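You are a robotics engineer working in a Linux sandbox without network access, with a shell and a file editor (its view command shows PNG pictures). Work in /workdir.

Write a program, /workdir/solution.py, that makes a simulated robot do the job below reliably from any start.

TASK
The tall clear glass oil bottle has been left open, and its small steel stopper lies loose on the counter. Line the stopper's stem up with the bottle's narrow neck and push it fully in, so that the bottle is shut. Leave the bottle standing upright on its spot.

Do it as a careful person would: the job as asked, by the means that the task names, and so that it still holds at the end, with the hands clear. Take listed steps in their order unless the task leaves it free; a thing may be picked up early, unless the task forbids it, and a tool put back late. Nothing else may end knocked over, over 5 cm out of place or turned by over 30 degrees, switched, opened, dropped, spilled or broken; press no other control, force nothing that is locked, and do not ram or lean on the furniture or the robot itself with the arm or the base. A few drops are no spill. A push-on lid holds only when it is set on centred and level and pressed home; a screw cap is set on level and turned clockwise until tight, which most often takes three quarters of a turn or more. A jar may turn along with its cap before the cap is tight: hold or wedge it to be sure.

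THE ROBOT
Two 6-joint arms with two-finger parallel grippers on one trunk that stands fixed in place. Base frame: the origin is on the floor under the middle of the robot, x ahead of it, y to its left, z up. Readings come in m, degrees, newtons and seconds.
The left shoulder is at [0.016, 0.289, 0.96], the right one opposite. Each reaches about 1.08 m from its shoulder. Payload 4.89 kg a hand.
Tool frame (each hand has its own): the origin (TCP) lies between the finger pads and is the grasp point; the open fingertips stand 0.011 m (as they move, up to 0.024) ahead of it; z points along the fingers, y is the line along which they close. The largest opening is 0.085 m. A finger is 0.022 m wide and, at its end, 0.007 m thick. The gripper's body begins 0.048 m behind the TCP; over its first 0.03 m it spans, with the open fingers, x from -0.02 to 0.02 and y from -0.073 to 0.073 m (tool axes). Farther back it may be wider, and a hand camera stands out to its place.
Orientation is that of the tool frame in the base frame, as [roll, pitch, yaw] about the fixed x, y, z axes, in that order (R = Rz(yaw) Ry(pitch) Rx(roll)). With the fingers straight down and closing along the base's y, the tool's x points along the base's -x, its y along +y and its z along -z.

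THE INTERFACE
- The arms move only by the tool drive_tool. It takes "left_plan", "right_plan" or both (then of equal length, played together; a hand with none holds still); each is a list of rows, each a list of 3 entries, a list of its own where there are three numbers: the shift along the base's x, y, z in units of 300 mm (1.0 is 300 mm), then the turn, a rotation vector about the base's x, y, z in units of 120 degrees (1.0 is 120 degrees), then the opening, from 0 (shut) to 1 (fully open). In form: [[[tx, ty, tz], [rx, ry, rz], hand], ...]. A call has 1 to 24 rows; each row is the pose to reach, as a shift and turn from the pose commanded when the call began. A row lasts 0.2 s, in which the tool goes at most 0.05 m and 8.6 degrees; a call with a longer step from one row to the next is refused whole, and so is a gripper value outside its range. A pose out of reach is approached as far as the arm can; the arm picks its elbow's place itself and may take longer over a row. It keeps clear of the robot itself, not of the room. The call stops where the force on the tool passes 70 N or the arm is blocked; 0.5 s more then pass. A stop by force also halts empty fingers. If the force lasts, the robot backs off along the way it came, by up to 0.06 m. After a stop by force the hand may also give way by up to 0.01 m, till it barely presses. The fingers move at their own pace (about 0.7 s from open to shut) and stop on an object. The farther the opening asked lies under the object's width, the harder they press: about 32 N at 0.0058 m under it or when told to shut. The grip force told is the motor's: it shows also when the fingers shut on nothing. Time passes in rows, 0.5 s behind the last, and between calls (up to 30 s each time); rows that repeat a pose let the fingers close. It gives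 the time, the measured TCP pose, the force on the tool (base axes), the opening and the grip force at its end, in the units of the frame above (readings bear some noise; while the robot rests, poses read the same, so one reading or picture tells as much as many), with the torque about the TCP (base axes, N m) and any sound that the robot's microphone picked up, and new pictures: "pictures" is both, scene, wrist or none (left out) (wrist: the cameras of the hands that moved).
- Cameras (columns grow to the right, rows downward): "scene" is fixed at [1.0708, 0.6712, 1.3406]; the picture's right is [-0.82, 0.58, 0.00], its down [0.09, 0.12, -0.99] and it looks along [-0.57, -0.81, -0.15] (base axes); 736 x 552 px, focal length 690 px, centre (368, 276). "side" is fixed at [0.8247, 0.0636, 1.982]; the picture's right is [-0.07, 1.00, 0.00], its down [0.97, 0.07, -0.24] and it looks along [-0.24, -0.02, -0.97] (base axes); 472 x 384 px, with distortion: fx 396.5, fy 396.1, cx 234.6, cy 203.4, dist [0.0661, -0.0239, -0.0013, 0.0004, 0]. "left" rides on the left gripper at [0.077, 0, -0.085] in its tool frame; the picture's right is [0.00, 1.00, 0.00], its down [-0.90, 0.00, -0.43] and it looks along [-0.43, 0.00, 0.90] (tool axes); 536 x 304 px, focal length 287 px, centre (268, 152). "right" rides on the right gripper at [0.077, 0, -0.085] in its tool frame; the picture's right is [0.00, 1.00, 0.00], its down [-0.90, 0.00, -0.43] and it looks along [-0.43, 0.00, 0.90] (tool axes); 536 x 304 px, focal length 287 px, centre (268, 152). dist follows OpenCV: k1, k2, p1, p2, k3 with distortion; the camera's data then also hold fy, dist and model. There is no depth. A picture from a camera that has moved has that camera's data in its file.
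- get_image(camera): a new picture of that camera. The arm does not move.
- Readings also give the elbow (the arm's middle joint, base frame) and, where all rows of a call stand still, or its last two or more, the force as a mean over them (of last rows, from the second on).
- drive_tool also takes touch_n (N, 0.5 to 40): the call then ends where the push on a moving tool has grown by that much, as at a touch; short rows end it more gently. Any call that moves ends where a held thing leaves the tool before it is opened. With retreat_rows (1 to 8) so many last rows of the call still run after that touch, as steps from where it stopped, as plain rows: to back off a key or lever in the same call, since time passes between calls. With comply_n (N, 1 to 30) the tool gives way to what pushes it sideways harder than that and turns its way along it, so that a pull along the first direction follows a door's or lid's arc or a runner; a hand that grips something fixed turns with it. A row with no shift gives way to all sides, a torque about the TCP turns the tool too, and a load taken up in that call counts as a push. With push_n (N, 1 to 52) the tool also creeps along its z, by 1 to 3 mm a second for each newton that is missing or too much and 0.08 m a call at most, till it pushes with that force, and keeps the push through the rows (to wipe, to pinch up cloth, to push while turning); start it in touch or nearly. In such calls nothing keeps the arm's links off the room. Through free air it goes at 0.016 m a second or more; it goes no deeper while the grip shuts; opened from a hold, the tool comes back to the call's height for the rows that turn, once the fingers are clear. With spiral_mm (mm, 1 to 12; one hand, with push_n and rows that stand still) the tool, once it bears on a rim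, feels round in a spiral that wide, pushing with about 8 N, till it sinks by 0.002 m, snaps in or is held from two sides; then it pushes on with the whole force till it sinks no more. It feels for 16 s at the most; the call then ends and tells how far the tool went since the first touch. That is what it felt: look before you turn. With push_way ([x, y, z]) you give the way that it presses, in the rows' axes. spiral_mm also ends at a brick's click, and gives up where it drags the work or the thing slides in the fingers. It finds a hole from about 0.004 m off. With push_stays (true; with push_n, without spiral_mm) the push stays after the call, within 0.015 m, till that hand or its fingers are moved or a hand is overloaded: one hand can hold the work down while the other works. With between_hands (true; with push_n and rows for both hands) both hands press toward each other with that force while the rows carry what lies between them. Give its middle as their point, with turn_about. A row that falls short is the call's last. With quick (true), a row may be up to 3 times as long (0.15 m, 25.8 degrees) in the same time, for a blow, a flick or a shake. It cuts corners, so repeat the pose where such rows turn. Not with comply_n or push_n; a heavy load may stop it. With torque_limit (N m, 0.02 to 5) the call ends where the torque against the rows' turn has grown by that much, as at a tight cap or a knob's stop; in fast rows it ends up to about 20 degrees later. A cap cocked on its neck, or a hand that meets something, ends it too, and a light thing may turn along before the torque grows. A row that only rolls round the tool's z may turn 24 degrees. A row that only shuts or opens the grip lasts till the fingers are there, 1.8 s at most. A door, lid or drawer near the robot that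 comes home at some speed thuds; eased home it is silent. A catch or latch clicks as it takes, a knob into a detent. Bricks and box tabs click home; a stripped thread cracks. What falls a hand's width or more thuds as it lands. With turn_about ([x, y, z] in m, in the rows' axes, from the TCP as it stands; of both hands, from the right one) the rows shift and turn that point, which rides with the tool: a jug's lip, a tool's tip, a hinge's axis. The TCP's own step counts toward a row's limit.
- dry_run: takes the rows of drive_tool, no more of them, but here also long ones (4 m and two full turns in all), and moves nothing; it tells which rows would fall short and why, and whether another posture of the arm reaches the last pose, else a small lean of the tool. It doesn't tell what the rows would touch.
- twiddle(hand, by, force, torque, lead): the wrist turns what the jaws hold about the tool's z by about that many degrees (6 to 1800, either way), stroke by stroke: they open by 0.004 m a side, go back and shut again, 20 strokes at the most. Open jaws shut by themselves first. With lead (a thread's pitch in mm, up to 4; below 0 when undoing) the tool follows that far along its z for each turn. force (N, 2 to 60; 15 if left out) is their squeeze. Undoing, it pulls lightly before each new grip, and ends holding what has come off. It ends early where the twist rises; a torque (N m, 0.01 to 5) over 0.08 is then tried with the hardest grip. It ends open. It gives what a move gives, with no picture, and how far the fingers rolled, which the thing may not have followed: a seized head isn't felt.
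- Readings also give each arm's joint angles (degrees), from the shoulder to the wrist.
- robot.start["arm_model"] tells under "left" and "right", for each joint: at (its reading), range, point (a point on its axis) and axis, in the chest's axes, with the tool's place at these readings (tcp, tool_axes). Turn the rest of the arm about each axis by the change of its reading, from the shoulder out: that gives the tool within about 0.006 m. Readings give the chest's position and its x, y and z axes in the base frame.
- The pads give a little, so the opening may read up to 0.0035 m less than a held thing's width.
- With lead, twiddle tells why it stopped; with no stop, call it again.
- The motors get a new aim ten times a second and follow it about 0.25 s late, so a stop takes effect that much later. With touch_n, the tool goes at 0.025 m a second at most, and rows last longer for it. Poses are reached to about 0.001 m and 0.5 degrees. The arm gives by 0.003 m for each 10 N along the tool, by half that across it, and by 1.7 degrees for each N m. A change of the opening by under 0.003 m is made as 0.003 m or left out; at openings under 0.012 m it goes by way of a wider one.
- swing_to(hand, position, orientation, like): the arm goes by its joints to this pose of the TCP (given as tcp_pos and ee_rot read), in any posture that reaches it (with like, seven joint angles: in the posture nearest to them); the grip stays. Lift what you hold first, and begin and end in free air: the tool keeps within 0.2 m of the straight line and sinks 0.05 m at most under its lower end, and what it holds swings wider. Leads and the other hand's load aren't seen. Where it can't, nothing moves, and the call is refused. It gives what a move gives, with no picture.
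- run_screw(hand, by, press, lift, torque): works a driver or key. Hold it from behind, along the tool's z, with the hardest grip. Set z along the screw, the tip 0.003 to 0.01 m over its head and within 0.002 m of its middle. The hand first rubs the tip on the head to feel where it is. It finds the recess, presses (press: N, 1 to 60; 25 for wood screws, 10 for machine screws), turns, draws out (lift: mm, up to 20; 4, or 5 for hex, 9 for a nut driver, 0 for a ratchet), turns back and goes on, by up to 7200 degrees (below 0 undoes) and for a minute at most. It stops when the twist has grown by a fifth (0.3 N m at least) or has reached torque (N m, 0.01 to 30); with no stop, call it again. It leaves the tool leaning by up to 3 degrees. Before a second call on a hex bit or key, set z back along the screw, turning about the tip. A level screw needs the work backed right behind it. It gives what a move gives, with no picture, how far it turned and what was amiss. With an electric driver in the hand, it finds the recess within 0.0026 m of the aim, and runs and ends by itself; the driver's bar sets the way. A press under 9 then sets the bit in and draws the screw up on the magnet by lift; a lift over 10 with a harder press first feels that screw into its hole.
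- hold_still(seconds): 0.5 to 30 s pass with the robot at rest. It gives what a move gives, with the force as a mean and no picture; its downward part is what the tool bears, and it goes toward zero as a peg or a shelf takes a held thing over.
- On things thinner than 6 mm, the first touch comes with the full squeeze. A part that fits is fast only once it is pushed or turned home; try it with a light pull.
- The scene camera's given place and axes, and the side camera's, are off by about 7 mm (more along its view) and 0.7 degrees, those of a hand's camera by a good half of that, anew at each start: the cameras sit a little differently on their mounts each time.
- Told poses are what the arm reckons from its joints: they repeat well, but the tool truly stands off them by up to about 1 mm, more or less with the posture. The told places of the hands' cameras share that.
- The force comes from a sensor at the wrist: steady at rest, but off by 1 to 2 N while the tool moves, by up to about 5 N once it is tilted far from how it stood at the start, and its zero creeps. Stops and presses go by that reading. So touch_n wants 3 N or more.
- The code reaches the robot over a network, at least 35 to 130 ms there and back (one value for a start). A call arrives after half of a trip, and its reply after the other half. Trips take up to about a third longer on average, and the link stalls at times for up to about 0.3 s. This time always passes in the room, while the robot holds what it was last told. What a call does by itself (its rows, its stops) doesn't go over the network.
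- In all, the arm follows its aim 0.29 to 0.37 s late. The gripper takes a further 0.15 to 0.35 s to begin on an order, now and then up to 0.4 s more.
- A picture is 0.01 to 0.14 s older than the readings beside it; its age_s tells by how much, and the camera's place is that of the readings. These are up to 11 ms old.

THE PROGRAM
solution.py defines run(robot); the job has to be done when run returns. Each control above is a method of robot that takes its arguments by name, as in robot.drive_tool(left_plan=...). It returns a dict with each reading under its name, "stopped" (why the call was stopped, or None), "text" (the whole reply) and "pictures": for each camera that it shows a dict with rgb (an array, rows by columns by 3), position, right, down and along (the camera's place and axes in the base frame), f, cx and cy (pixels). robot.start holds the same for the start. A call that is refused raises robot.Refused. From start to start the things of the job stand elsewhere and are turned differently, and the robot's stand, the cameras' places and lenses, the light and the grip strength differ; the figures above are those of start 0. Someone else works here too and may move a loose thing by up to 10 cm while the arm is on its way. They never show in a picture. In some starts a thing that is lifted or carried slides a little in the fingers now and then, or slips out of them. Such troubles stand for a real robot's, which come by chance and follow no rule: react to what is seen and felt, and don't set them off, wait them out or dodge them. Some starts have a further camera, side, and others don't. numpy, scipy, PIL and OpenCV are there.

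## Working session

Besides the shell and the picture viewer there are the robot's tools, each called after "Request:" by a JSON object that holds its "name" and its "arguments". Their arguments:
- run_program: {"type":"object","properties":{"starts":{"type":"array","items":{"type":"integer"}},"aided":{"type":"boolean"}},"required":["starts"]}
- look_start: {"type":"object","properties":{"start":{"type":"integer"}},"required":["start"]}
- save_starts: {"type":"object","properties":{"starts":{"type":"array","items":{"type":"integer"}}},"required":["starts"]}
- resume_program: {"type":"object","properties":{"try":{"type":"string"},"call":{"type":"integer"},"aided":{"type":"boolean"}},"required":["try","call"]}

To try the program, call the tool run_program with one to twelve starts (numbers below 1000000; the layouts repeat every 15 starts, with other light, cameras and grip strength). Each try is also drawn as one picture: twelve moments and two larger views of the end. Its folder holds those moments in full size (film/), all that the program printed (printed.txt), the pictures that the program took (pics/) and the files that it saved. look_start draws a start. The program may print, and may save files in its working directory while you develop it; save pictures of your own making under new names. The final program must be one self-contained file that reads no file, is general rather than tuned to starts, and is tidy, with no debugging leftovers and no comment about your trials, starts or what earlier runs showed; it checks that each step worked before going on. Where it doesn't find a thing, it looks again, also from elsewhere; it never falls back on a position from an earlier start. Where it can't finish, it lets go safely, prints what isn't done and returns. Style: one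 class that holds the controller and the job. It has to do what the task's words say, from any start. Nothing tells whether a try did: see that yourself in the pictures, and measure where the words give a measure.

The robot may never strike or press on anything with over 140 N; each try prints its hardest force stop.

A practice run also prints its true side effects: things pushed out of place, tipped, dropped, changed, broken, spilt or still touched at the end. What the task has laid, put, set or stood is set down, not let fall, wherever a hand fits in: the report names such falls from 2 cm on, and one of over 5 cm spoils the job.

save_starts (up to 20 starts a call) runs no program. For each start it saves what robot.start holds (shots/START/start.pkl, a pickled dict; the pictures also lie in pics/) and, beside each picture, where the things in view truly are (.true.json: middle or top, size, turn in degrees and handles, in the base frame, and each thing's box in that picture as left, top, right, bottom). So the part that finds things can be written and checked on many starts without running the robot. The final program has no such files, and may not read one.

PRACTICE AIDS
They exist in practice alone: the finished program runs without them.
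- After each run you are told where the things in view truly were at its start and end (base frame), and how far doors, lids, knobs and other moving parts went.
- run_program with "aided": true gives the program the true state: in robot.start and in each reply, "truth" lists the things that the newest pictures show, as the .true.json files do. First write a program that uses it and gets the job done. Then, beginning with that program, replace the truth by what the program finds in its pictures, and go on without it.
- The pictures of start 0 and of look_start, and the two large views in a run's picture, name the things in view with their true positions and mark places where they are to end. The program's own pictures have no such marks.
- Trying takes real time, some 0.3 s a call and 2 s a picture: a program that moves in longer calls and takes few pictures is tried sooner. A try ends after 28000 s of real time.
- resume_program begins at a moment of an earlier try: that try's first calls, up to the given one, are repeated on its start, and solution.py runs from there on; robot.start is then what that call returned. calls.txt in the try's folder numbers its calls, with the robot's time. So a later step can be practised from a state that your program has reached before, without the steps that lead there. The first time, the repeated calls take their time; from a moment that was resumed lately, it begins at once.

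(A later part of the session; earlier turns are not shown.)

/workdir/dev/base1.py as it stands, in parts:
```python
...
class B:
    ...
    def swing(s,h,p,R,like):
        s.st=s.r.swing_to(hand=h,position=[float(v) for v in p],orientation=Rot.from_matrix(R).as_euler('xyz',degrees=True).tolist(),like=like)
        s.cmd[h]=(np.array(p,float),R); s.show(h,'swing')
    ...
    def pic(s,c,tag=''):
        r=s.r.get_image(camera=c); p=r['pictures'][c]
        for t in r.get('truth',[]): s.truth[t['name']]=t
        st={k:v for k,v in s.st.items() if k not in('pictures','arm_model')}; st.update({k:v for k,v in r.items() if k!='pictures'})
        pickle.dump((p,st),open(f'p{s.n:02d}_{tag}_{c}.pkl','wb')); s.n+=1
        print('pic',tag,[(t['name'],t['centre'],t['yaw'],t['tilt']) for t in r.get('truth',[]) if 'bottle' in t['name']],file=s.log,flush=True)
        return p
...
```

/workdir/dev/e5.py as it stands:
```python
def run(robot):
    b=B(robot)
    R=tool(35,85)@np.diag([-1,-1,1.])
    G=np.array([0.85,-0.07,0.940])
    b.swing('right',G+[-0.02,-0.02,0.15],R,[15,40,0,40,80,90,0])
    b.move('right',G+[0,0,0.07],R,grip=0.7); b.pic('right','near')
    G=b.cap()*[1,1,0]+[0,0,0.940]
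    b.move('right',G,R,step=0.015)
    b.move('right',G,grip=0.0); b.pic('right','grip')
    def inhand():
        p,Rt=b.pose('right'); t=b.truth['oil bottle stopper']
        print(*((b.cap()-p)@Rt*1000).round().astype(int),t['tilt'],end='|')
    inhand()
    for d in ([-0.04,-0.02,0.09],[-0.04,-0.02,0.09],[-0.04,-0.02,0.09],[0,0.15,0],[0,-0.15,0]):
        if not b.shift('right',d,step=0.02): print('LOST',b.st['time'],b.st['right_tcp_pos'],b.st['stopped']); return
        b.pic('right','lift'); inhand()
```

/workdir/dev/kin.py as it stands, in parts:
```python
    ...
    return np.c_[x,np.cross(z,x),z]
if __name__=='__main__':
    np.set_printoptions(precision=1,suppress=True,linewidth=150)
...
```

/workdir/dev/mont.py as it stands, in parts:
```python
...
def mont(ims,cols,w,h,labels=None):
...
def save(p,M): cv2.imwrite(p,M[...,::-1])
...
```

View /workdir/dev/z.png

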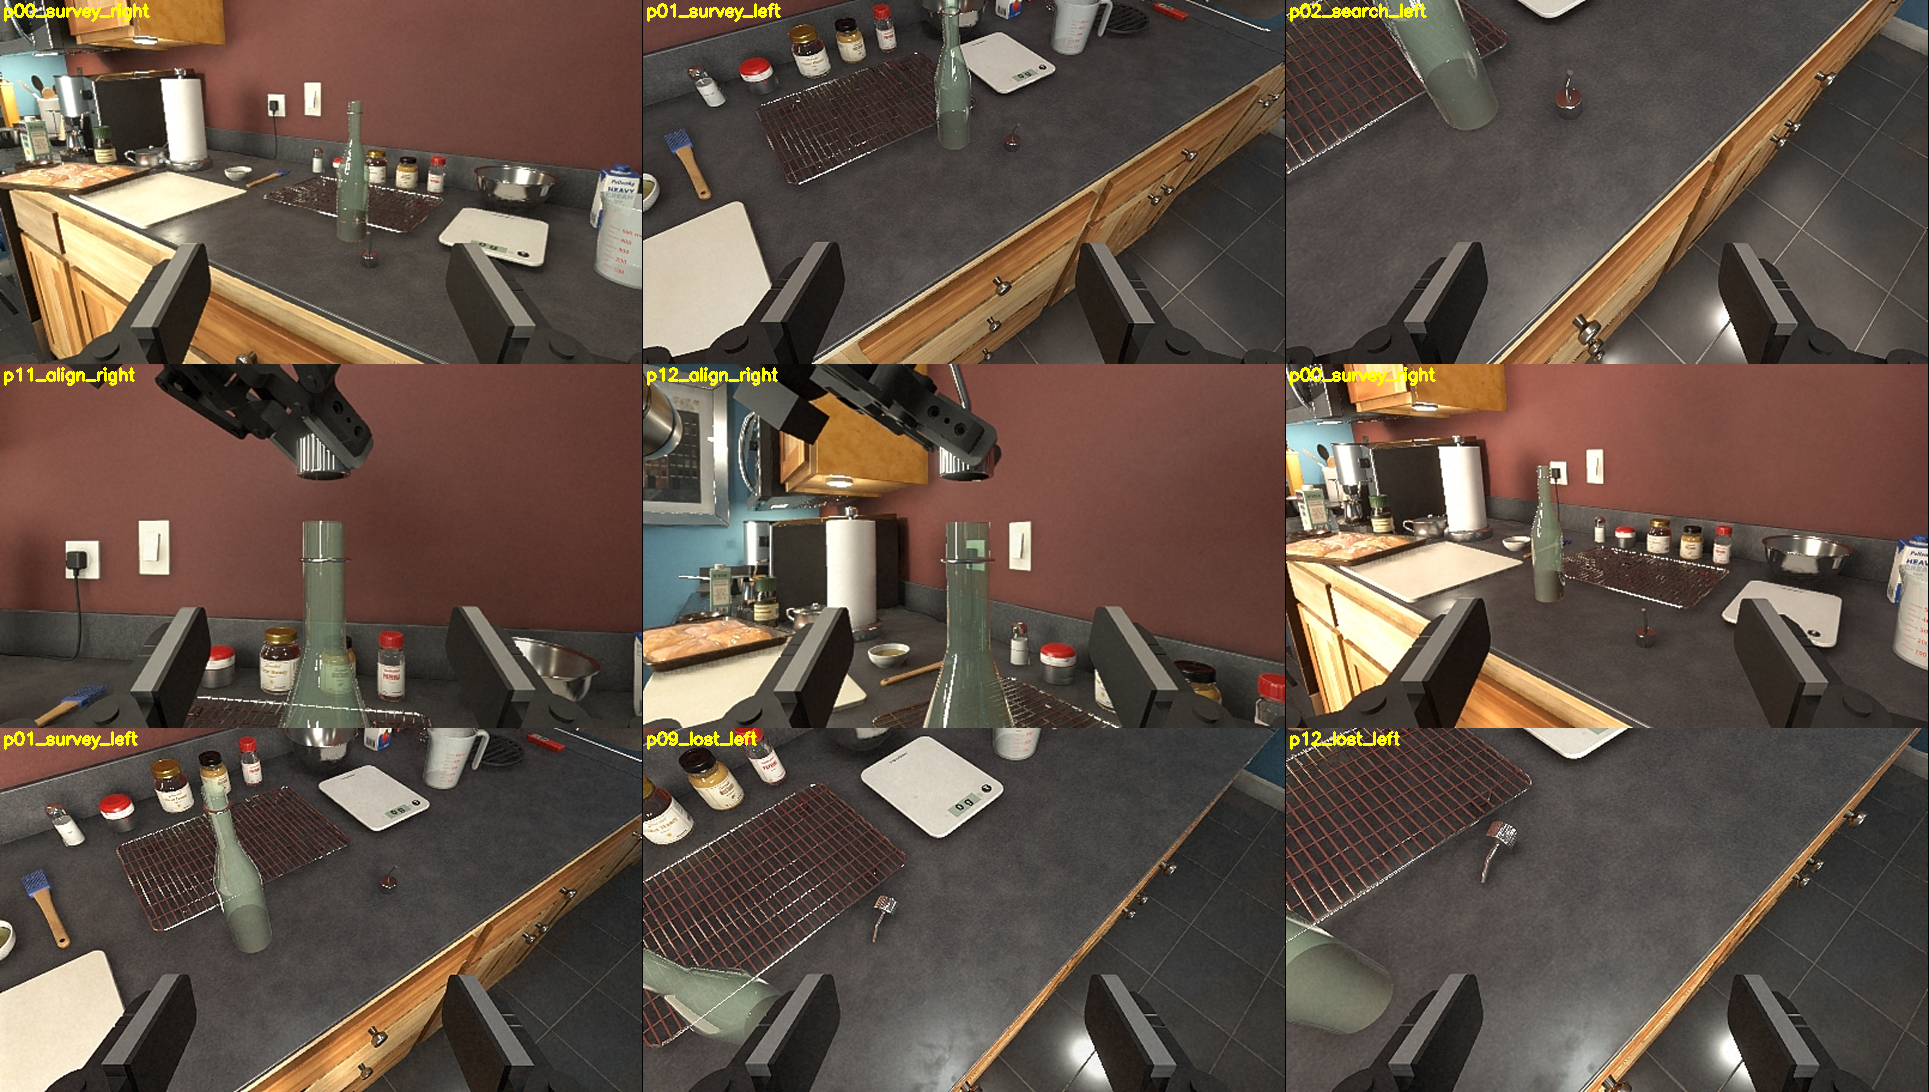

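```bash
cd /workdir; cat > dev/vis0.py <<'E'
import numpy as np, cv2, pickle, glob
from scipy.spatial.transform import Rotation
UP=np.array([0,0,1.])
def unit(v): return v/np.maximum(np.linalg.norm(v,axis=-1,keepdims=True),1e-9)
def gradients(image,blur):
    s=cv2.GaussianBlur(image,(0,0),blur)
    return [cv2.Sobel(s,cv2.CV_32F,*o,scale=1/8) for o in((1,0),(0,1))]
def make_view(pic,tcp,R,shift=np.zeros(3)):
    tone=np.log(pic['rgb'].astype(np.float32)+20)
    return dict(rgb=pic['rgb'],tone=tone,eye=pic['position']+R@shift,axes=np.array([pic['right'],pic['down'],pic['along']]),f=pic['f'],c=np.array([pic['cx'],pic['cy']])-0.5,tcp=tcp,R=R,grad={})
def load(f,shift=np.zeros(3)):
    p,st=pickle.load(open(f,'rb')); h='left' if f.endswith('left.pkl') else 'right'
    v=make_view(p,np.array(st[h+'_tcp_pos']),Rotation.from_euler('xyz',st[h+'_ee_rot'],degrees=True).as_matrix(),shift)
    v['st']=st; v['width']=st[h+'_width']; v['hand']=h; v['truth']={t['name']:t for t in st.get('truth',[])}
    return v
def project(v,P):
    q=(P-v['eye'])@v['axes'].T
    return v['c']+v['f']*q[...,:2]/np.maximum(q[...,2:],1e-3)
def sample(img,uv):
    uv=uv.astype(np.float32)
    return cv2.remap(img,uv[...,0],uv[...,1],cv2.INTER_LINEAR)
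def edges(v,P,T,blur):
    if blur not in v['grad']: v['grad'][blur]=gradients(v['tone'],blur)
    uv=project(v,P); t=unit(project(v,P+1e-3*T)-uv).astype(np.float32)
    gx,gy=(sample(g,uv) for g in v['grad'][blur])
    across=np.linalg.norm(gx*t[...,1:]-gy*t[...,:1],axis=-1); along=np.linalg.norm(gx*t[...,:1]+gy*t[...,1:],axis=-1)
    return across*blur,along*blur
def climb(score,start,spread,rounds=14,count=200,seed=0):
    rng=np.random.default_rng(seed); mean=np.array(start,float); cov=np.diag(np.square(spread)); best,top=mean,-np.inf
    for _ in range(rounds):
        X=rng.multivariate_normal(mean,cov,count,method='eigh'); X[0]=best; s=score(X); o=np.argsort(-s)[:count//8]
        best,top=X[o[0]],s[o[0]]
        d=X[o]-mean; cov=0.3*cov+0.7*d.T@d/len(d); mean=X[o].mean(0)
    return best,top
def overlay(v,P,k=4,box=None,col=(0,255,0)):
    uv=project(v,P).reshape(-1,2)
    if box is None:
        c=(uv.min(0)+uv.max(0))/2; r=(uv.max(0)-uv.min(0)).max()/2+10; box=[int(c[0]-r),int(c[1]-r),int(c[0]+r),int(c[1]+r)]
    im=cv2.copyMakeBorder(v['rgb'],400,400,400,400,0)[max(box[1]+400,0):box[3]+400,max(box[0]+400,0):box[2]+400]
    if k>20: k=k/im.shape[0]
    im=cv2.resize(im,None,fx=k,fy=k,interpolation=cv2.INTER_CUBIC)
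    for p in (uv-box[:2]+0.5)*k: cv2.circle(im,(int(p[0]),int(p[1])),1,col,-1)
    return im
E
cat > dev/t_fing.py <<'E'
import sys; sys.path.insert(0,'dev')
from vis0 import *; from mont import mont,save
def pads(g):
    xh,xl,yi,yo,zt,zr=g
    segs=[((xh,yi,zr),(xh,yi,zt),14),((xh,yo,zr),(xh,yo,zt),8),((xh,yi,zt),(xh,yo,zt),5),((xh,yi,zr),(xh,yo,zr),6),((xl,yi,zr+.008),(xl,yi,zt-.004),6),((xl+.004,yi,zt),(xh,yi,zt),5)]
    P=[];T=[]
    for s in(1,-1):
        for a,b,n in segs:
            a=np.array(a)*[1,s,1];b=np.array(b)*[1,s,1]
            P+=list(a+np.linspace(.1,.9,n)[:,None]*(b-a));T+=[unit(b-a)]*n
    return np.array(P),np.array(T)
def fscore(vs,g,blur):
    P,T=pads(g)
    def f(X):
        s=0
        for v in vs:
            a,b=edges(v,v['tcp']+(P-X[:,None])@v['R'].T,T@v['R'].T,blur)
            s=s+np.log1p(np.maximum(a-b,0)/0.05).mean(-1)
        return s/len(vs)
    return f
def calib(vs,g):
    x,s=climb(fscore(vs,g,2.0),[0,0,0],[.003]*3,8,400)
    return climb(fscore(vs,g,0.8),x,[.0006]*3,8,100)
if __name__=='__main__':
    g=[.011,-.011,.0426,.0496,.011,-.0265]
    runs=sorted(glob.glob('runs/00[67]_*'))
    V=[[load(f) for f in sorted(glob.glob(f'{r}/p0[0-3]*_{h}.pkl'))] for r in runs for h in('left','right')]
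    for it in range(3):
        C=[calib(vs,g) for vs in V]; S=np.array([c[0] for c in C])
        print('mean',(S.mean(0)*1e3).round(2),'sd',(S.std(0)*1e3).round(2),np.round([c[1] for c in C],2))
        from scipy.optimize import minimize
        r=minimize(lambda g:-np.mean([fscore(vs,g/1e3,0.8)(s[None])[0] for vs,s in zip(V,S)]),np.array(g)*1e3,method='Nelder-Mead',options=dict(maxfev=250,initial_simplex=np.array(g)*1e3+np.r_[np.zeros((1,6)),np.eye(6)*0.7]))
        g=r.x/1e3; print(r.x.round(2),r.fun)
    ims=[]
    for vs,s in list(zip(V,S))[:8]:
        v=vs[0]; ims.append(overlay(v,v['tcp']+(pads(g)[0]-s)@v['R'].T,2.5,[80,185,460,304]))
    save('dev/z.png',mont(ims,2,950,298))
E
python3 dev/t_fing.py
```

```text
mean [-0.89 -0.52  0.91] sd [2.98 2.48 3.61] [1.53 1.53 1.44 1.53 1.43 1.81 1.39 1.51 1.41 1.63 1.28 1.49 1.19 1.35
 1.54 1.52 1.13 1.18 1.29 1.69 1.41 1.66 1.5  1.34 1.38 1.6  1.24 1.31
 1.34 1.68 1.28 1.54]
[ 10.71 -10.98  42.82  49.63  10.83 -26.2 ] -1.4879333972930908
mean [-0.87 -0.51  0.39] sd [2.97 2.48 3.78] [1.58 1.61 1.53 1.59 1.51 1.89 1.45 1.59 1.48 1.7  1.34 1.54 1.35 1.54
 1.61 1.61 1.18 1.24 1.36 1.76 1.45 1.74 1.54 1.35 1.51 1.67 1.28 1.36
 1.4  1.72 1.34 1.62]
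[ 10.61 -11.07  42.88  49.7   10.72 -26.08] -1.5164607763290405
mean [-0.83 -0.49  0.33] sd [2.93 2.49 3.78] [1.58 1.63 1.58 1.6  1.52 1.87 1.46 1.6  1.49 1.71 1.34 1.54 1.34 1.53
 1.62 1.62 1.19 1.24 1.37 1.77 1.45 1.75 1.54 1.36 1.51 1.68 1.27 1.37
 1.41 1.73 1.35 1.65]
[ 10.55 -11.14  42.91  49.74  10.74 -26.03] -1.520386815071106
```

View /workdir/dev/z.png

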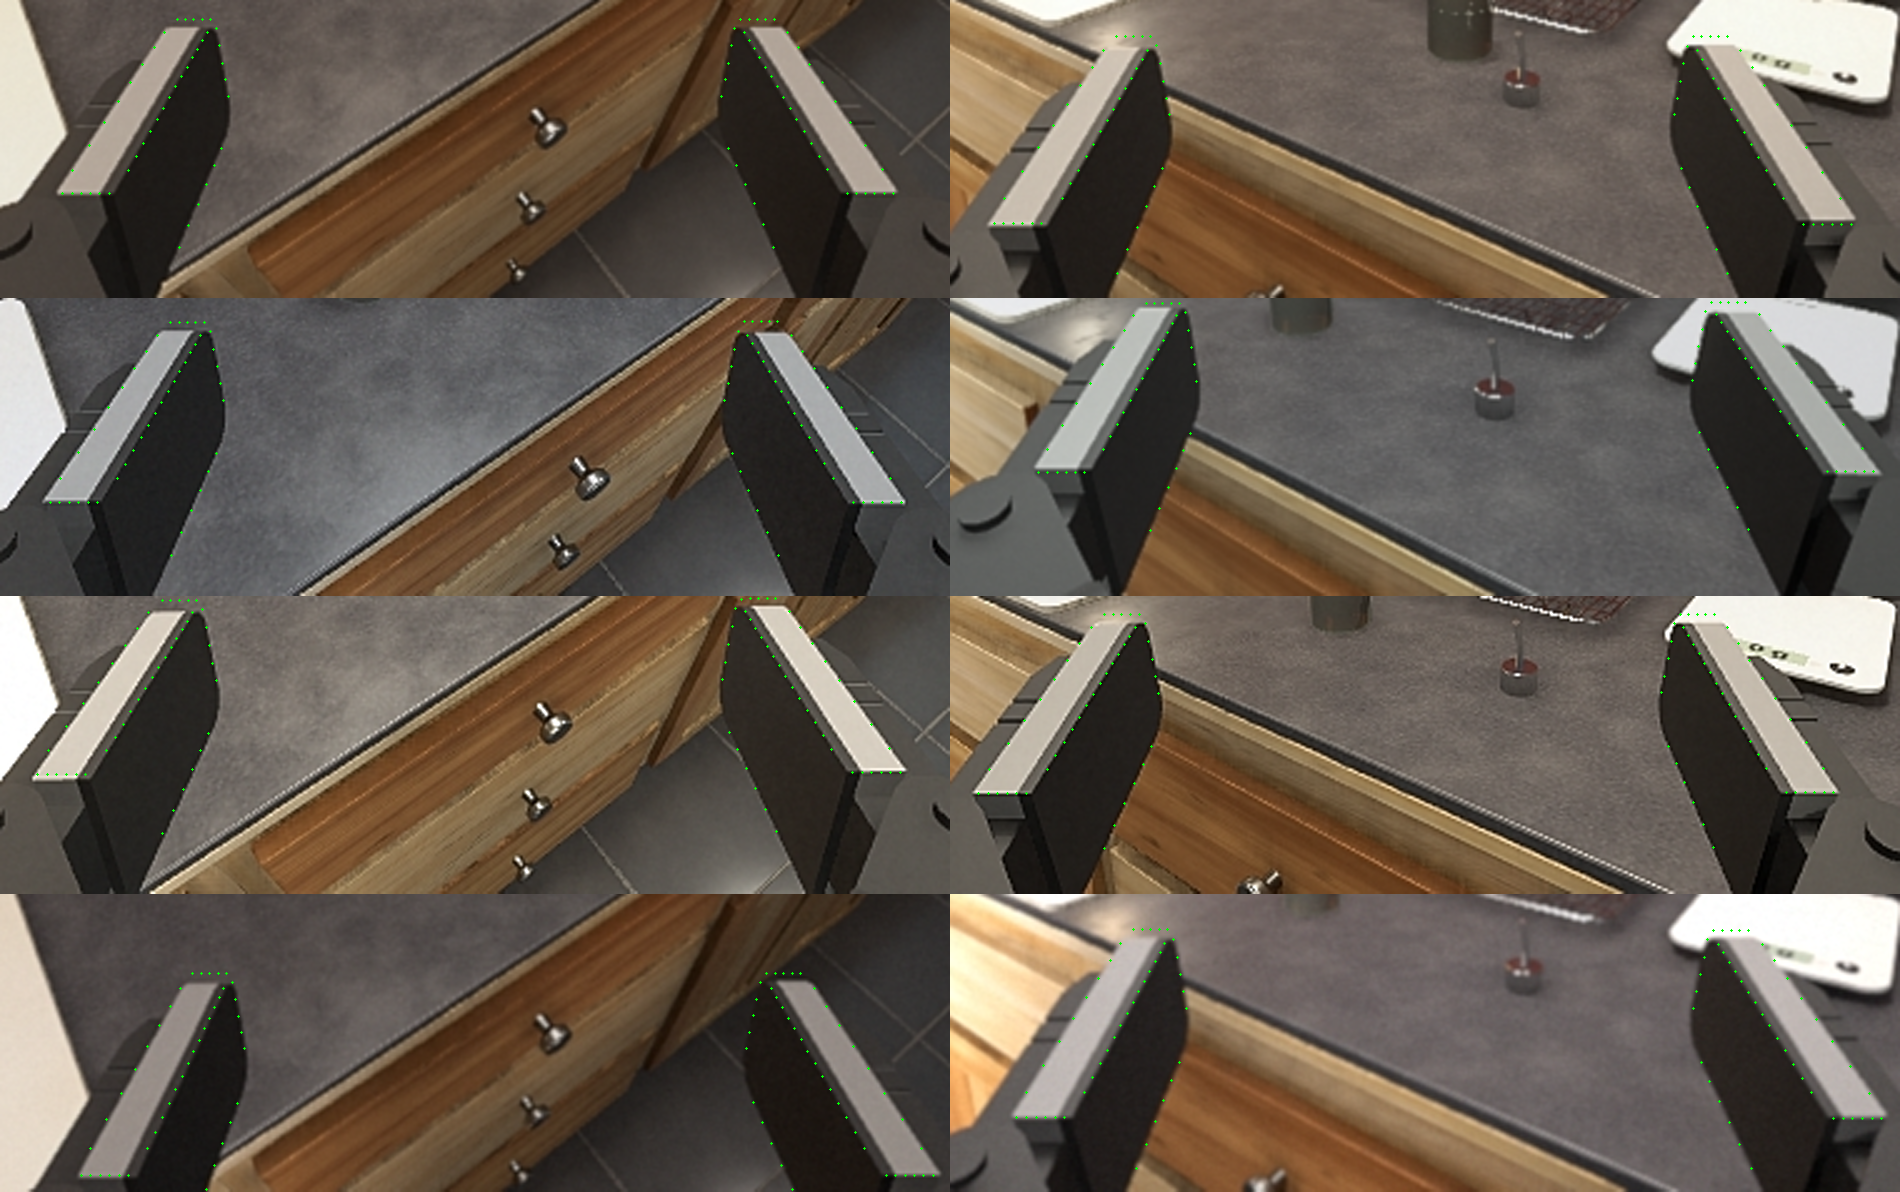

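```bash
cd /workdir; ls; ls dev runs; cat dev/base1.py; cat dev/e4.py
```

```text
dev
pics
runs
shots
solution.py
start0
dev:
base0.py
base1.py
cam.py
e1.py
e2.py
e3.py
e4.py
e5.py
e6.py
kin.py
mont.py
right.png
scene.png
side.png
t_fing.py
v.py
vis0.py
z.png
z.py
z2.png

runs:
002_start0
003_start0
004_start0
004_start15
004_start30
004_start45
005_start15
006_start1
006_start2
006_start3
006_start4
007_start0
007_start10
007_start11
007_start12
007_start13
007_start14
007_start45
007_start5
007_start6
007_start7
007_start8
007_start9
008_start0
008_start45
008_start5
008_start7
009_start0
009_start45
009_start5
009_start7
010_start0
010_start45
010_start5
010_start7
011_start0
011_start45
011_start5
011_start7
012_start0
012_start45
012_start5
012_start7
import numpy as np, pickle, cv2, json
from scipy.spatial.transform import Rotation as Rot

def tool(az,dip):
    a,d=np.radians(az),np.radians(dip)
    z=np.array([np.cos(d)*np.cos(a),np.cos(d)*np.sin(a),-np.sin(d)])
    x=np.array([np.sin(d)*np.cos(a),np.sin(d)*np.sin(a),np.cos(d)])
    return np.c_[x,np.cross(z,x),z]
def fwd(az): return np.array([np.cos(np.radians(az)),np.sin(np.radians(az)),0])
UP=np.array([0,0,1.])
class B:
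    def __init__(s,robot):
        s.r=robot; s.st=robot.start; s.grip={h:min(1,s.st[h+'_width']/0.085) for h in('left','right')}; s.n=0
        s.cmd={h:s.pose(h) for h in('left','right')}; s.truth={}; s.log=open('log.txt','w')
    def pose(s,h):
        return np.array(s.st[h+'_tcp_pos']),Rot.from_euler('xyz',s.st[h+'_ee_rot'],degrees=True).as_matrix()
    def show(s,h,tag=''):
        t=s.st
        print(tag,h,t['time'],t[h+'_tcp_pos'],t[h+'_ee_rot'],'F',t[h+'_ft_force'],'w',t[h+'_width'],t[h+'_grip_force'],t['stopped'] or '',t.get('heard',''),file=s.log,flush=True)
    def swing(s,h,p,R,like):
        s.st=s.r.swing_to(hand=h,position=[float(v) for v in p],orientation=Rot.from_matrix(R).as_euler('xyz',degrees=True).tolist(),like=like)
        s.cmd[h]=(np.array(p,float),R); s.show(h,'swing')
    def move(s,h,p,R=None,grip=None,step=0.035,**kw):
        p0,R0=s.cmd[h]
        if R is None: R=R0
        if grip is not None: s.grip[h]=grip
        d=np.asarray(p)-p0; w=Rot.from_matrix(R@R0.T).as_rotvec(degrees=True)
        n=int(max(1,np.ceil(np.linalg.norm(d)/step),np.ceil(np.linalg.norm(w)/6)))
        s.cmd[h]=(np.array(p,float),R)
        for a in range(0,n,24):
            rows=[[(d*(i-a)/n/0.3).tolist(),(w*(i-a)/n/120).tolist(),s.grip[h]] for i in range(a+1,min(n,a+24)+1)]
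            s.st=s.r.drive_tool(**{h+'_plan':rows},**kw)
            if s.st['stopped']: s.cmd[h]=s.pose(h); break
        s.show(h,'move')
        return not s.st['stopped']
    def shift(s,h,d,**kw): return s.move(h,s.cmd[h][0]+d,**kw)
    def pic(s,c,tag=''):
        r=s.r.get_image(camera=c); p=r['pictures'][c]
        for t in r.get('truth',[]): s.truth[t['name']]=t
        st={k:v for k,v in s.st.items() if k not in('pictures','arm_model')}; st.update({k:v for k,v in r.items() if k!='pictures'})
        pickle.dump((p,st),open(f'p{s.n:02d}_{tag}_{c}.pkl','wb')); s.n+=1
        print('pic',tag,[(t['name'],t['centre'],t['yaw'],t['tilt']) for t in r.get('truth',[]) if 'bottle' in t['name']],file=s.log,flush=True)
        return p
    def cap(s): return np.array(s.truth['oil bottle stopper']['centre'])
    def bottle(s): return np.array(s.truth['glass oil bottle']['centre'])
    def view(s,h,target,az,dip,dist,up=0.0):
        R=tool(az,dip); along=R@np.array([-0.43,0,0.9027])
        return np.array(target)-dist*along+up*UP-R@np.array([0.077,0,-0.085]),R
def run(robot):
    b=B(robot)
    b.swing('right',[0.50,-0.25,1.15],tool(35,-10),[-25,-20,0,130,50,-35,15]); b.pic('right','survey')
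    b.swing('left',[0.60,0.25,1.27],tool(-35,25),[-15,-10,0,110,150,50,160]); b.pic('left','survey')
    R=tool(-45,35); f=fwd(-45)
    b.move('left',[0.70,0.07,1.10],R); b.pic('left','search')
    b.move('left',b.cap()*[1,1,0]+[0,0,0.9385]-0.10*R[:,2]+[0,0,0.01],R); b.pic('left','near')
    G=b.cap()*[1,1,0]+[0,0,0.9385]-0.006*f
    b.move('left',G-0.05*R[:,2]+[0,0,0.005],R,grip=0.75); b.pic('left','close')
    G=b.cap()*[1,1,0]+[0,0,0.937]-0.006*f
    b.move('left',G,R,step=0.015); b.pic('left','at')
    b.move('left',G,grip=0.0); b.pic('left','grip')
    def inhand():
        p,Rt=b.pose('left'); t=b.truth['oil bottle stopper']
        print(*((b.cap()-p)@np.c_[f,np.cross(UP,f),UP]*1000).round().astype(int),t['tilt'],end='|')
    inhand()
    def lost():
        print('LOST',b.st['time'],b.st['left_tcp_pos'])
        b.move('left',[0.70,0.07,1.25],R,grip=1.0); b.pic('left','lost')
        for c in robot.start['pictures']:
            if c in('side','scene'): b.pic(c,'lost')
        b.move('left',[0.70,0.07,1.10],R); b.pic('left','lost')
        print(b.truth['oil bottle stopper'])
    for i in range(3):
        if not b.shift('left',[0,0,0.10],step=0.02): return lost()
        b.pic('left','lift'); inhand()
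    T=b.bottle()*[1,1,0]+[0,0,1.182]
    H=T-0.006*f+[0,0,0.023]
    if not b.move('left',H+[0,0,0.025],step=0.02): return lost()
    b.pic('left','hover'); inhand()
    for az in (10,55):
        b.move('right',*b.view('right',T,az,-25,0.19,-0.012)); b.pic('right','align')
    T=b.bottle()*[1,1,0]+[0,0,1.182]
    b.shift('left',(T-b.cap())*[1,1,0]+[0,0,-0.018]); b.pic('right','low')
    b.shift('left',[0,0,-0.035],step=0.004,touch_n=20)
    print(b.st.get('heard'))
    b.pic('right','pressed')
    b.shift('left',[0,0,0],grip=0.75)
    b.shift('left',-0.08*R[:,2]); b.pic('right','done'); b.pic('left','done')
```

```bash
cd /workdir; cat dev/vis0.py; cat dev/t_fing.py; cat dev/kin.py; cat dev/cam.py; cat dev/mont.py dev/v.py
```

```text
import numpy as np, cv2, pickle, glob
from scipy.spatial.transform import Rotation
UP=np.array([0,0,1.])
def unit(v): return v/np.maximum(np.linalg.norm(v,axis=-1,keepdims=True),1e-9)
def gradients(image,blur):
    s=cv2.GaussianBlur(image,(0,0),blur)
    return [cv2.Sobel(s,cv2.CV_32F,*o,scale=1/8) for o in((1,0),(0,1))]
def make_view(pic,tcp,R,shift=np.zeros(3)):
    tone=np.log(pic['rgb'].astype(np.float32)+20)
    return dict(rgb=pic['rgb'],tone=tone,eye=pic['position']+R@shift,axes=np.array([pic['right'],pic['down'],pic['along']]),f=pic['f'],c=np.array([pic['cx'],pic['cy']])-0.5,tcp=tcp,R=R,grad={})
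def load(f,shift=np.zeros(3)):
    p,st=pickle.load(open(f,'rb')); h='left' if f.endswith('left.pkl') else 'right'
    v=make_view(p,np.array(st[h+'_tcp_pos']),Rotation.from_euler('xyz',st[h+'_ee_rot'],degrees=True).as_matrix(),shift)
    v['st']=st; v['width']=st[h+'_width']; v['hand']=h; v['truth']={t['name']:t for t in st.get('truth',[])}
    return v
def project(v,P):
    q=(P-v['eye'])@v['axes'].T
    return v['c']+v['f']*q[...,:2]/np.maximum(q[...,2:],1e-3)
def sample(img,uv):
    uv=uv.astype(np.float32)
    return cv2.remap(img,uv[...,0],uv[...,1],cv2.INTER_LINEAR)
def edges(v,P,T,blur):
    if blur not in v['grad']: v['grad'][blur]=gradients(v['tone'],blur)
    uv=project(v,P); t=unit(project(v,P+1e-3*T)-uv).astype(np.float32)
    gx,gy=(sample(g,uv) for g in v['grad'][blur])
    across=np.linalg.norm(gx*t[...,1:]-gy*t[...,:1],axis=-1); along=np.linalg.norm(gx*t[...,:1]+gy*t[...,1:],axis=-1)
    return across*blur,along*blur
def climb(score,start,spread,rounds=14,count=200,seed=0):
    rng=np.random.default_rng(seed); mean=np.array(start,float); cov=np.diag(np.square(spread)); best,top=mean,-np.inf
    for _ in range(rounds):
        X=rng.multivariate_normal(mean,cov,count,method='eigh'); X[0]=best; s=score(X); o=np.argsort(-s)[:count//8]
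        best,top=X[o[0]],s[o[0]]
        d=X[o]-mean; cov=0.3*cov+0.7*d.T@d/len(d); mean=X[o].mean(0)
    return best,top
def overlay(v,P,k=4,box=None,col=(0,255,0)):
    uv=project(v,P).reshape(-1,2)
    if box is None:
        c=(uv.min(0)+uv.max(0))/2; r=(uv.max(0)-uv.min(0)).max()/2+10; box=[int(c[0]-r),int(c[1]-r),int(c[0]+r),int(c[1]+r)]
    im=cv2.copyMakeBorder(v['rgb'],400,400,400,400,0)[max(box[1]+400,0):box[3]+400,max(box[0]+400,0):box[2]+400]
    if k>20: k=k/im.shape[0]
    im=cv2.resize(im,None,fx=k,fy=k,interpolation=cv2.INTER_CUBIC)
    for p in (uv-box[:2]+0.5)*k: cv2.circle(im,(int(p[0]),int(p[1])),1,col,-1)
    return im
import sys; sys.path.insert(0,'dev')
from vis0 import *; from mont import mont,save
def pads(g):
    xh,xl,yi,yo,zt,zr=g
    segs=[((xh,yi,zr),(xh,yi,zt),14),((xh,yo,zr),(xh,yo,zt),8),((xh,yi,zt),(xh,yo,zt),5),((xh,yi,zr),(xh,yo,zr),6),((xl,yi,zr+.008),(xl,yi,zt-.004),6),((xl+.004,yi,zt),(xh,yi,zt),5)]
    P=[];T=[]
    for s in(1,-1):
        for a,b,n in segs:
            a=np.array(a)*[1,s,1];b=np.array(b)*[1,s,1]
            P+=list(a+np.linspace(.1,.9,n)[:,None]*(b-a));T+=[unit(b-a)]*n
    return np.array(P),np.array(T)
def fscore(vs,g,blur):
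    P,T=pads(g)
    def f(X):
        s=0
        for v in vs:
            a,b=edges(v,v['tcp']+(P-X[:,None])@v['R'].T,T@v['R'].T,blur)
            s=s+np.log1p(np.maximum(a-b,0)/0.05).mean(-1)
        return s/len(vs)
    return f
def calib(vs,g):
    x,s=climb(fscore(vs,g,2.0),[0,0,0],[.003]*3,8,400)
    return climb(fscore(vs,g,0.8),x,[.0006]*3,8,100)
if __name__=='__main__':
    g=[.011,-.011,.0426,.0496,.011,-.0265]
    runs=sorted(glob.glob('runs/00[67]_*'))
    V=[[load(f) for f in sorted(glob.glob(f'{r}/p0[0-3]*_{h}.pkl'))] for r in runs for h in('left','right')]
    for it in range(3):
        C=[calib(vs,g) for vs in V]; S=np.array([c[0] for c in C])
        print('mean',(S.mean(0)*1e3).round(2),'sd',(S.std(0)*1e3).round(2),np.round([c[1] for c in C],2))
        from scipy.optimize import minimize
        r=minimize(lambda g:-np.mean([fscore(vs,g/1e3,0.8)(s[None])[0] for vs,s in zip(V,S)]),np.array(g)*1e3,method='Nelder-Mead',options=dict(maxfev=250,initial_simplex=np.array(g)*1e3+np.r_[np.zeros((1,6)),np.eye(6)*0.7]))
        g=r.x/1e3; print(r.x.round(2),r.fun)
    ims=[]
    for vs,s in list(zip(V,S))[:8]:
        v=vs[0]; ims.append(overlay(v,v['tcp']+(pads(g)[0]-s)@v['R'].T,2.5,[80,185,460,304]))
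    save('dev/z.png',mont(ims,2,950,298))
import numpy as np, pickle
from scipy.spatial.transform import Rotation as Rot
from scipy.optimize import least_squares
def rot(ax,deg):
    return Rot.from_rotvec(np.asarray(ax)*np.radians(deg)).as_matrix()
class Arm:
    def __init__(s,m,chest):
        s.at=np.array(m['at']);s.rng=np.array(m['range']);s.pt=np.array(m['point'])+chest;s.ax=np.array(m['axis'])
        s.tcp=np.array(m['tcp'])+chest;s.R=np.array(m['tool_axes']).T
    def fk(s,q):
        R=np.eye(3);t=np.zeros(3);pts=[]
        for i in range(7):
            pts.append(R@s.pt[i]+t)
            r=rot(s.ax[i],q[i]-s.at[i]); t=t+R@(s.pt[i]-r@s.pt[i]); R=R@r
        return R@s.tcp+t,R@s.R,np.array(pts)
    def ik(s,p,R,q0):
        idx=[0,1,3,4,5,6]
        def f(x):
            q=np.zeros(7);q[idx]=x
            a,b,_=s.fk(q)
            return np.r_[(a-p)*1000,Rot.from_matrix(b@R.T).as_rotvec()*300]
        r=least_squares(f,np.array(q0,float)[idx],max_nfev=60)
        q=np.zeros(7);q[idx]=r.x
        return q,np.linalg.norm(r.fun)
def tool(az,dip):
    a,d=np.radians(az),np.radians(dip)
    z=np.array([np.cos(d)*np.cos(a),np.cos(d)*np.sin(a),-np.sin(d)])
    x=np.array([np.sin(d)*np.cos(a),np.sin(d)*np.sin(a),np.cos(d)])
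    return np.c_[x,np.cross(z,x),z]
if __name__=='__main__':
    np.set_printoptions(precision=1,suppress=True,linewidth=150)
    d=pickle.load(open('shots/0/start.pkl','rb'))
    A={h:Arm(d['arm_model'][h],np.array(d['chest position'])) for h in('left','right')}
    for h,p in [('left',(0.979,0.01,1.21)),('left',(0.887,0.124,1.21)),('left',(0.85,-0.1,0.935)),('right',(0.85,-0.1,0.935)),('right',(0.923,0.187,1.21))]:
        for dip in (15,25,35,45):
            for az in (0,15,30,45,60):
                a=-az if h=='left' else az
                q,e=A[h].ik(np.array(p),tool(a,dip),[20,40,0,40,120,90,180])
                print(h,p,dip,a,q,round(e,1)) if e<1 else None
import numpy as np, cv2
def project(c,P):
    P=np.asarray(P,float); d=P-np.asarray(c['position'])
    z=d@np.asarray(c['along']); x=d@np.asarray(c['right'])/z; y=d@np.asarray(c['down'])/z
    if c.get('dist') is not None:
        k1,k2,p1,p2,k3=c['dist']; r2=x*x+y*y; g=1+k1*r2+k2*r2**2+k3*r2**3
        x,y=x*g+2*p1*x*y+p2*(r2+2*x*x), y*g+p1*(r2+2*y*y)+2*p2*x*y
    return np.stack([c['cx']+c['f']*x,c['cy']+c.get('fy',c['f'])*y],-1)
def ray(c,u,v):
    x=(u-c['cx'])/c['f'];y=(v-c['cy'])/c.get('fy',c['f'])
    if c.get('dist') is not None:
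        x,y=cv2.undistortPoints(np.array([[[x,y]]]),np.eye(3),np.asarray(c['dist'],float))[0,0]
    return np.asarray(c['along'])+x*np.asarray(c['right'])+y*np.asarray(c['down'])
def onz(c,u,v,z):
    r=ray(c,u,v);p=np.asarray(c['position']);return p+r*(z-p[2])/r[2]
import pickle,cv2,numpy as np
def mont(ims,cols,w,h,labels=None):
    rows=(len(ims)+cols-1)//cols
    M=np.zeros((rows*h,cols*w,3),np.uint8)
    for i,im in enumerate(ims):
        s=min(w/im.shape[1],h/im.shape[0])
        r=cv2.resize(im,None,fx=s,fy=s,interpolation=cv2.INTER_AREA if s<1 else cv2.INTER_CUBIC)[:h,:w]
        r=np.ascontiguousarray(r)
        if labels: cv2.putText(r,str(labels[i]),(3,16),0,0.55,(255,255,0),2)
        M[(i//cols)*h:(i//cols)*h+r.shape[0],(i%cols)*w:(i%cols)*w+r.shape[1]]=r
    return M
def save(p,M): cv2.imwrite(p,M[...,::-1])
if __name__=='__main__':
    D=[pickle.load(open(f'shots/{s}/start.pkl','rb')) for s in range(20)]
    save('dev/scene.png',mont([d['pictures']['scene']['rgb'] for d in D],5,400,300,list(range(20))))
    L=[s for s in range(20) if 'side' in D[s]['pictures']]
    save('dev/side.png',mont([D[s]['pictures']['side']['rgb'] for s in L],4,472,384,L))
    save('dev/right.png',mont([d['pictures']['right']['rgb'] for d in D],4,480,272,list(range(20))))
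    for s,d in enumerate(D):
        print(s,d['left_tcp_pos'],d['right_tcp_pos'],d['chest position'],{c:(p['rgb'].shape[:2],np.round(p['position'],2).tolist(),p['f'],p.get('dist')) for c,p in d['pictures'].items()})
import sys,glob; sys.path.insert(0,'dev')
from mont import *
fs=sorted(sum([glob.glob(a) for a in sys.argv[3:]],[]))
ims=[cv2.imread(f)[...,::-1] if f.endswith('png') else pickle.load(open(f,'rb'))[0]['rgb'] for f in fs]
k=float(sys.argv[2])
save('dev/z.png',mont(ims,int(sys.argv[1]),int(536*k),int(304*k),[f.split('/')[-1][:-4] for f in fs]))
```

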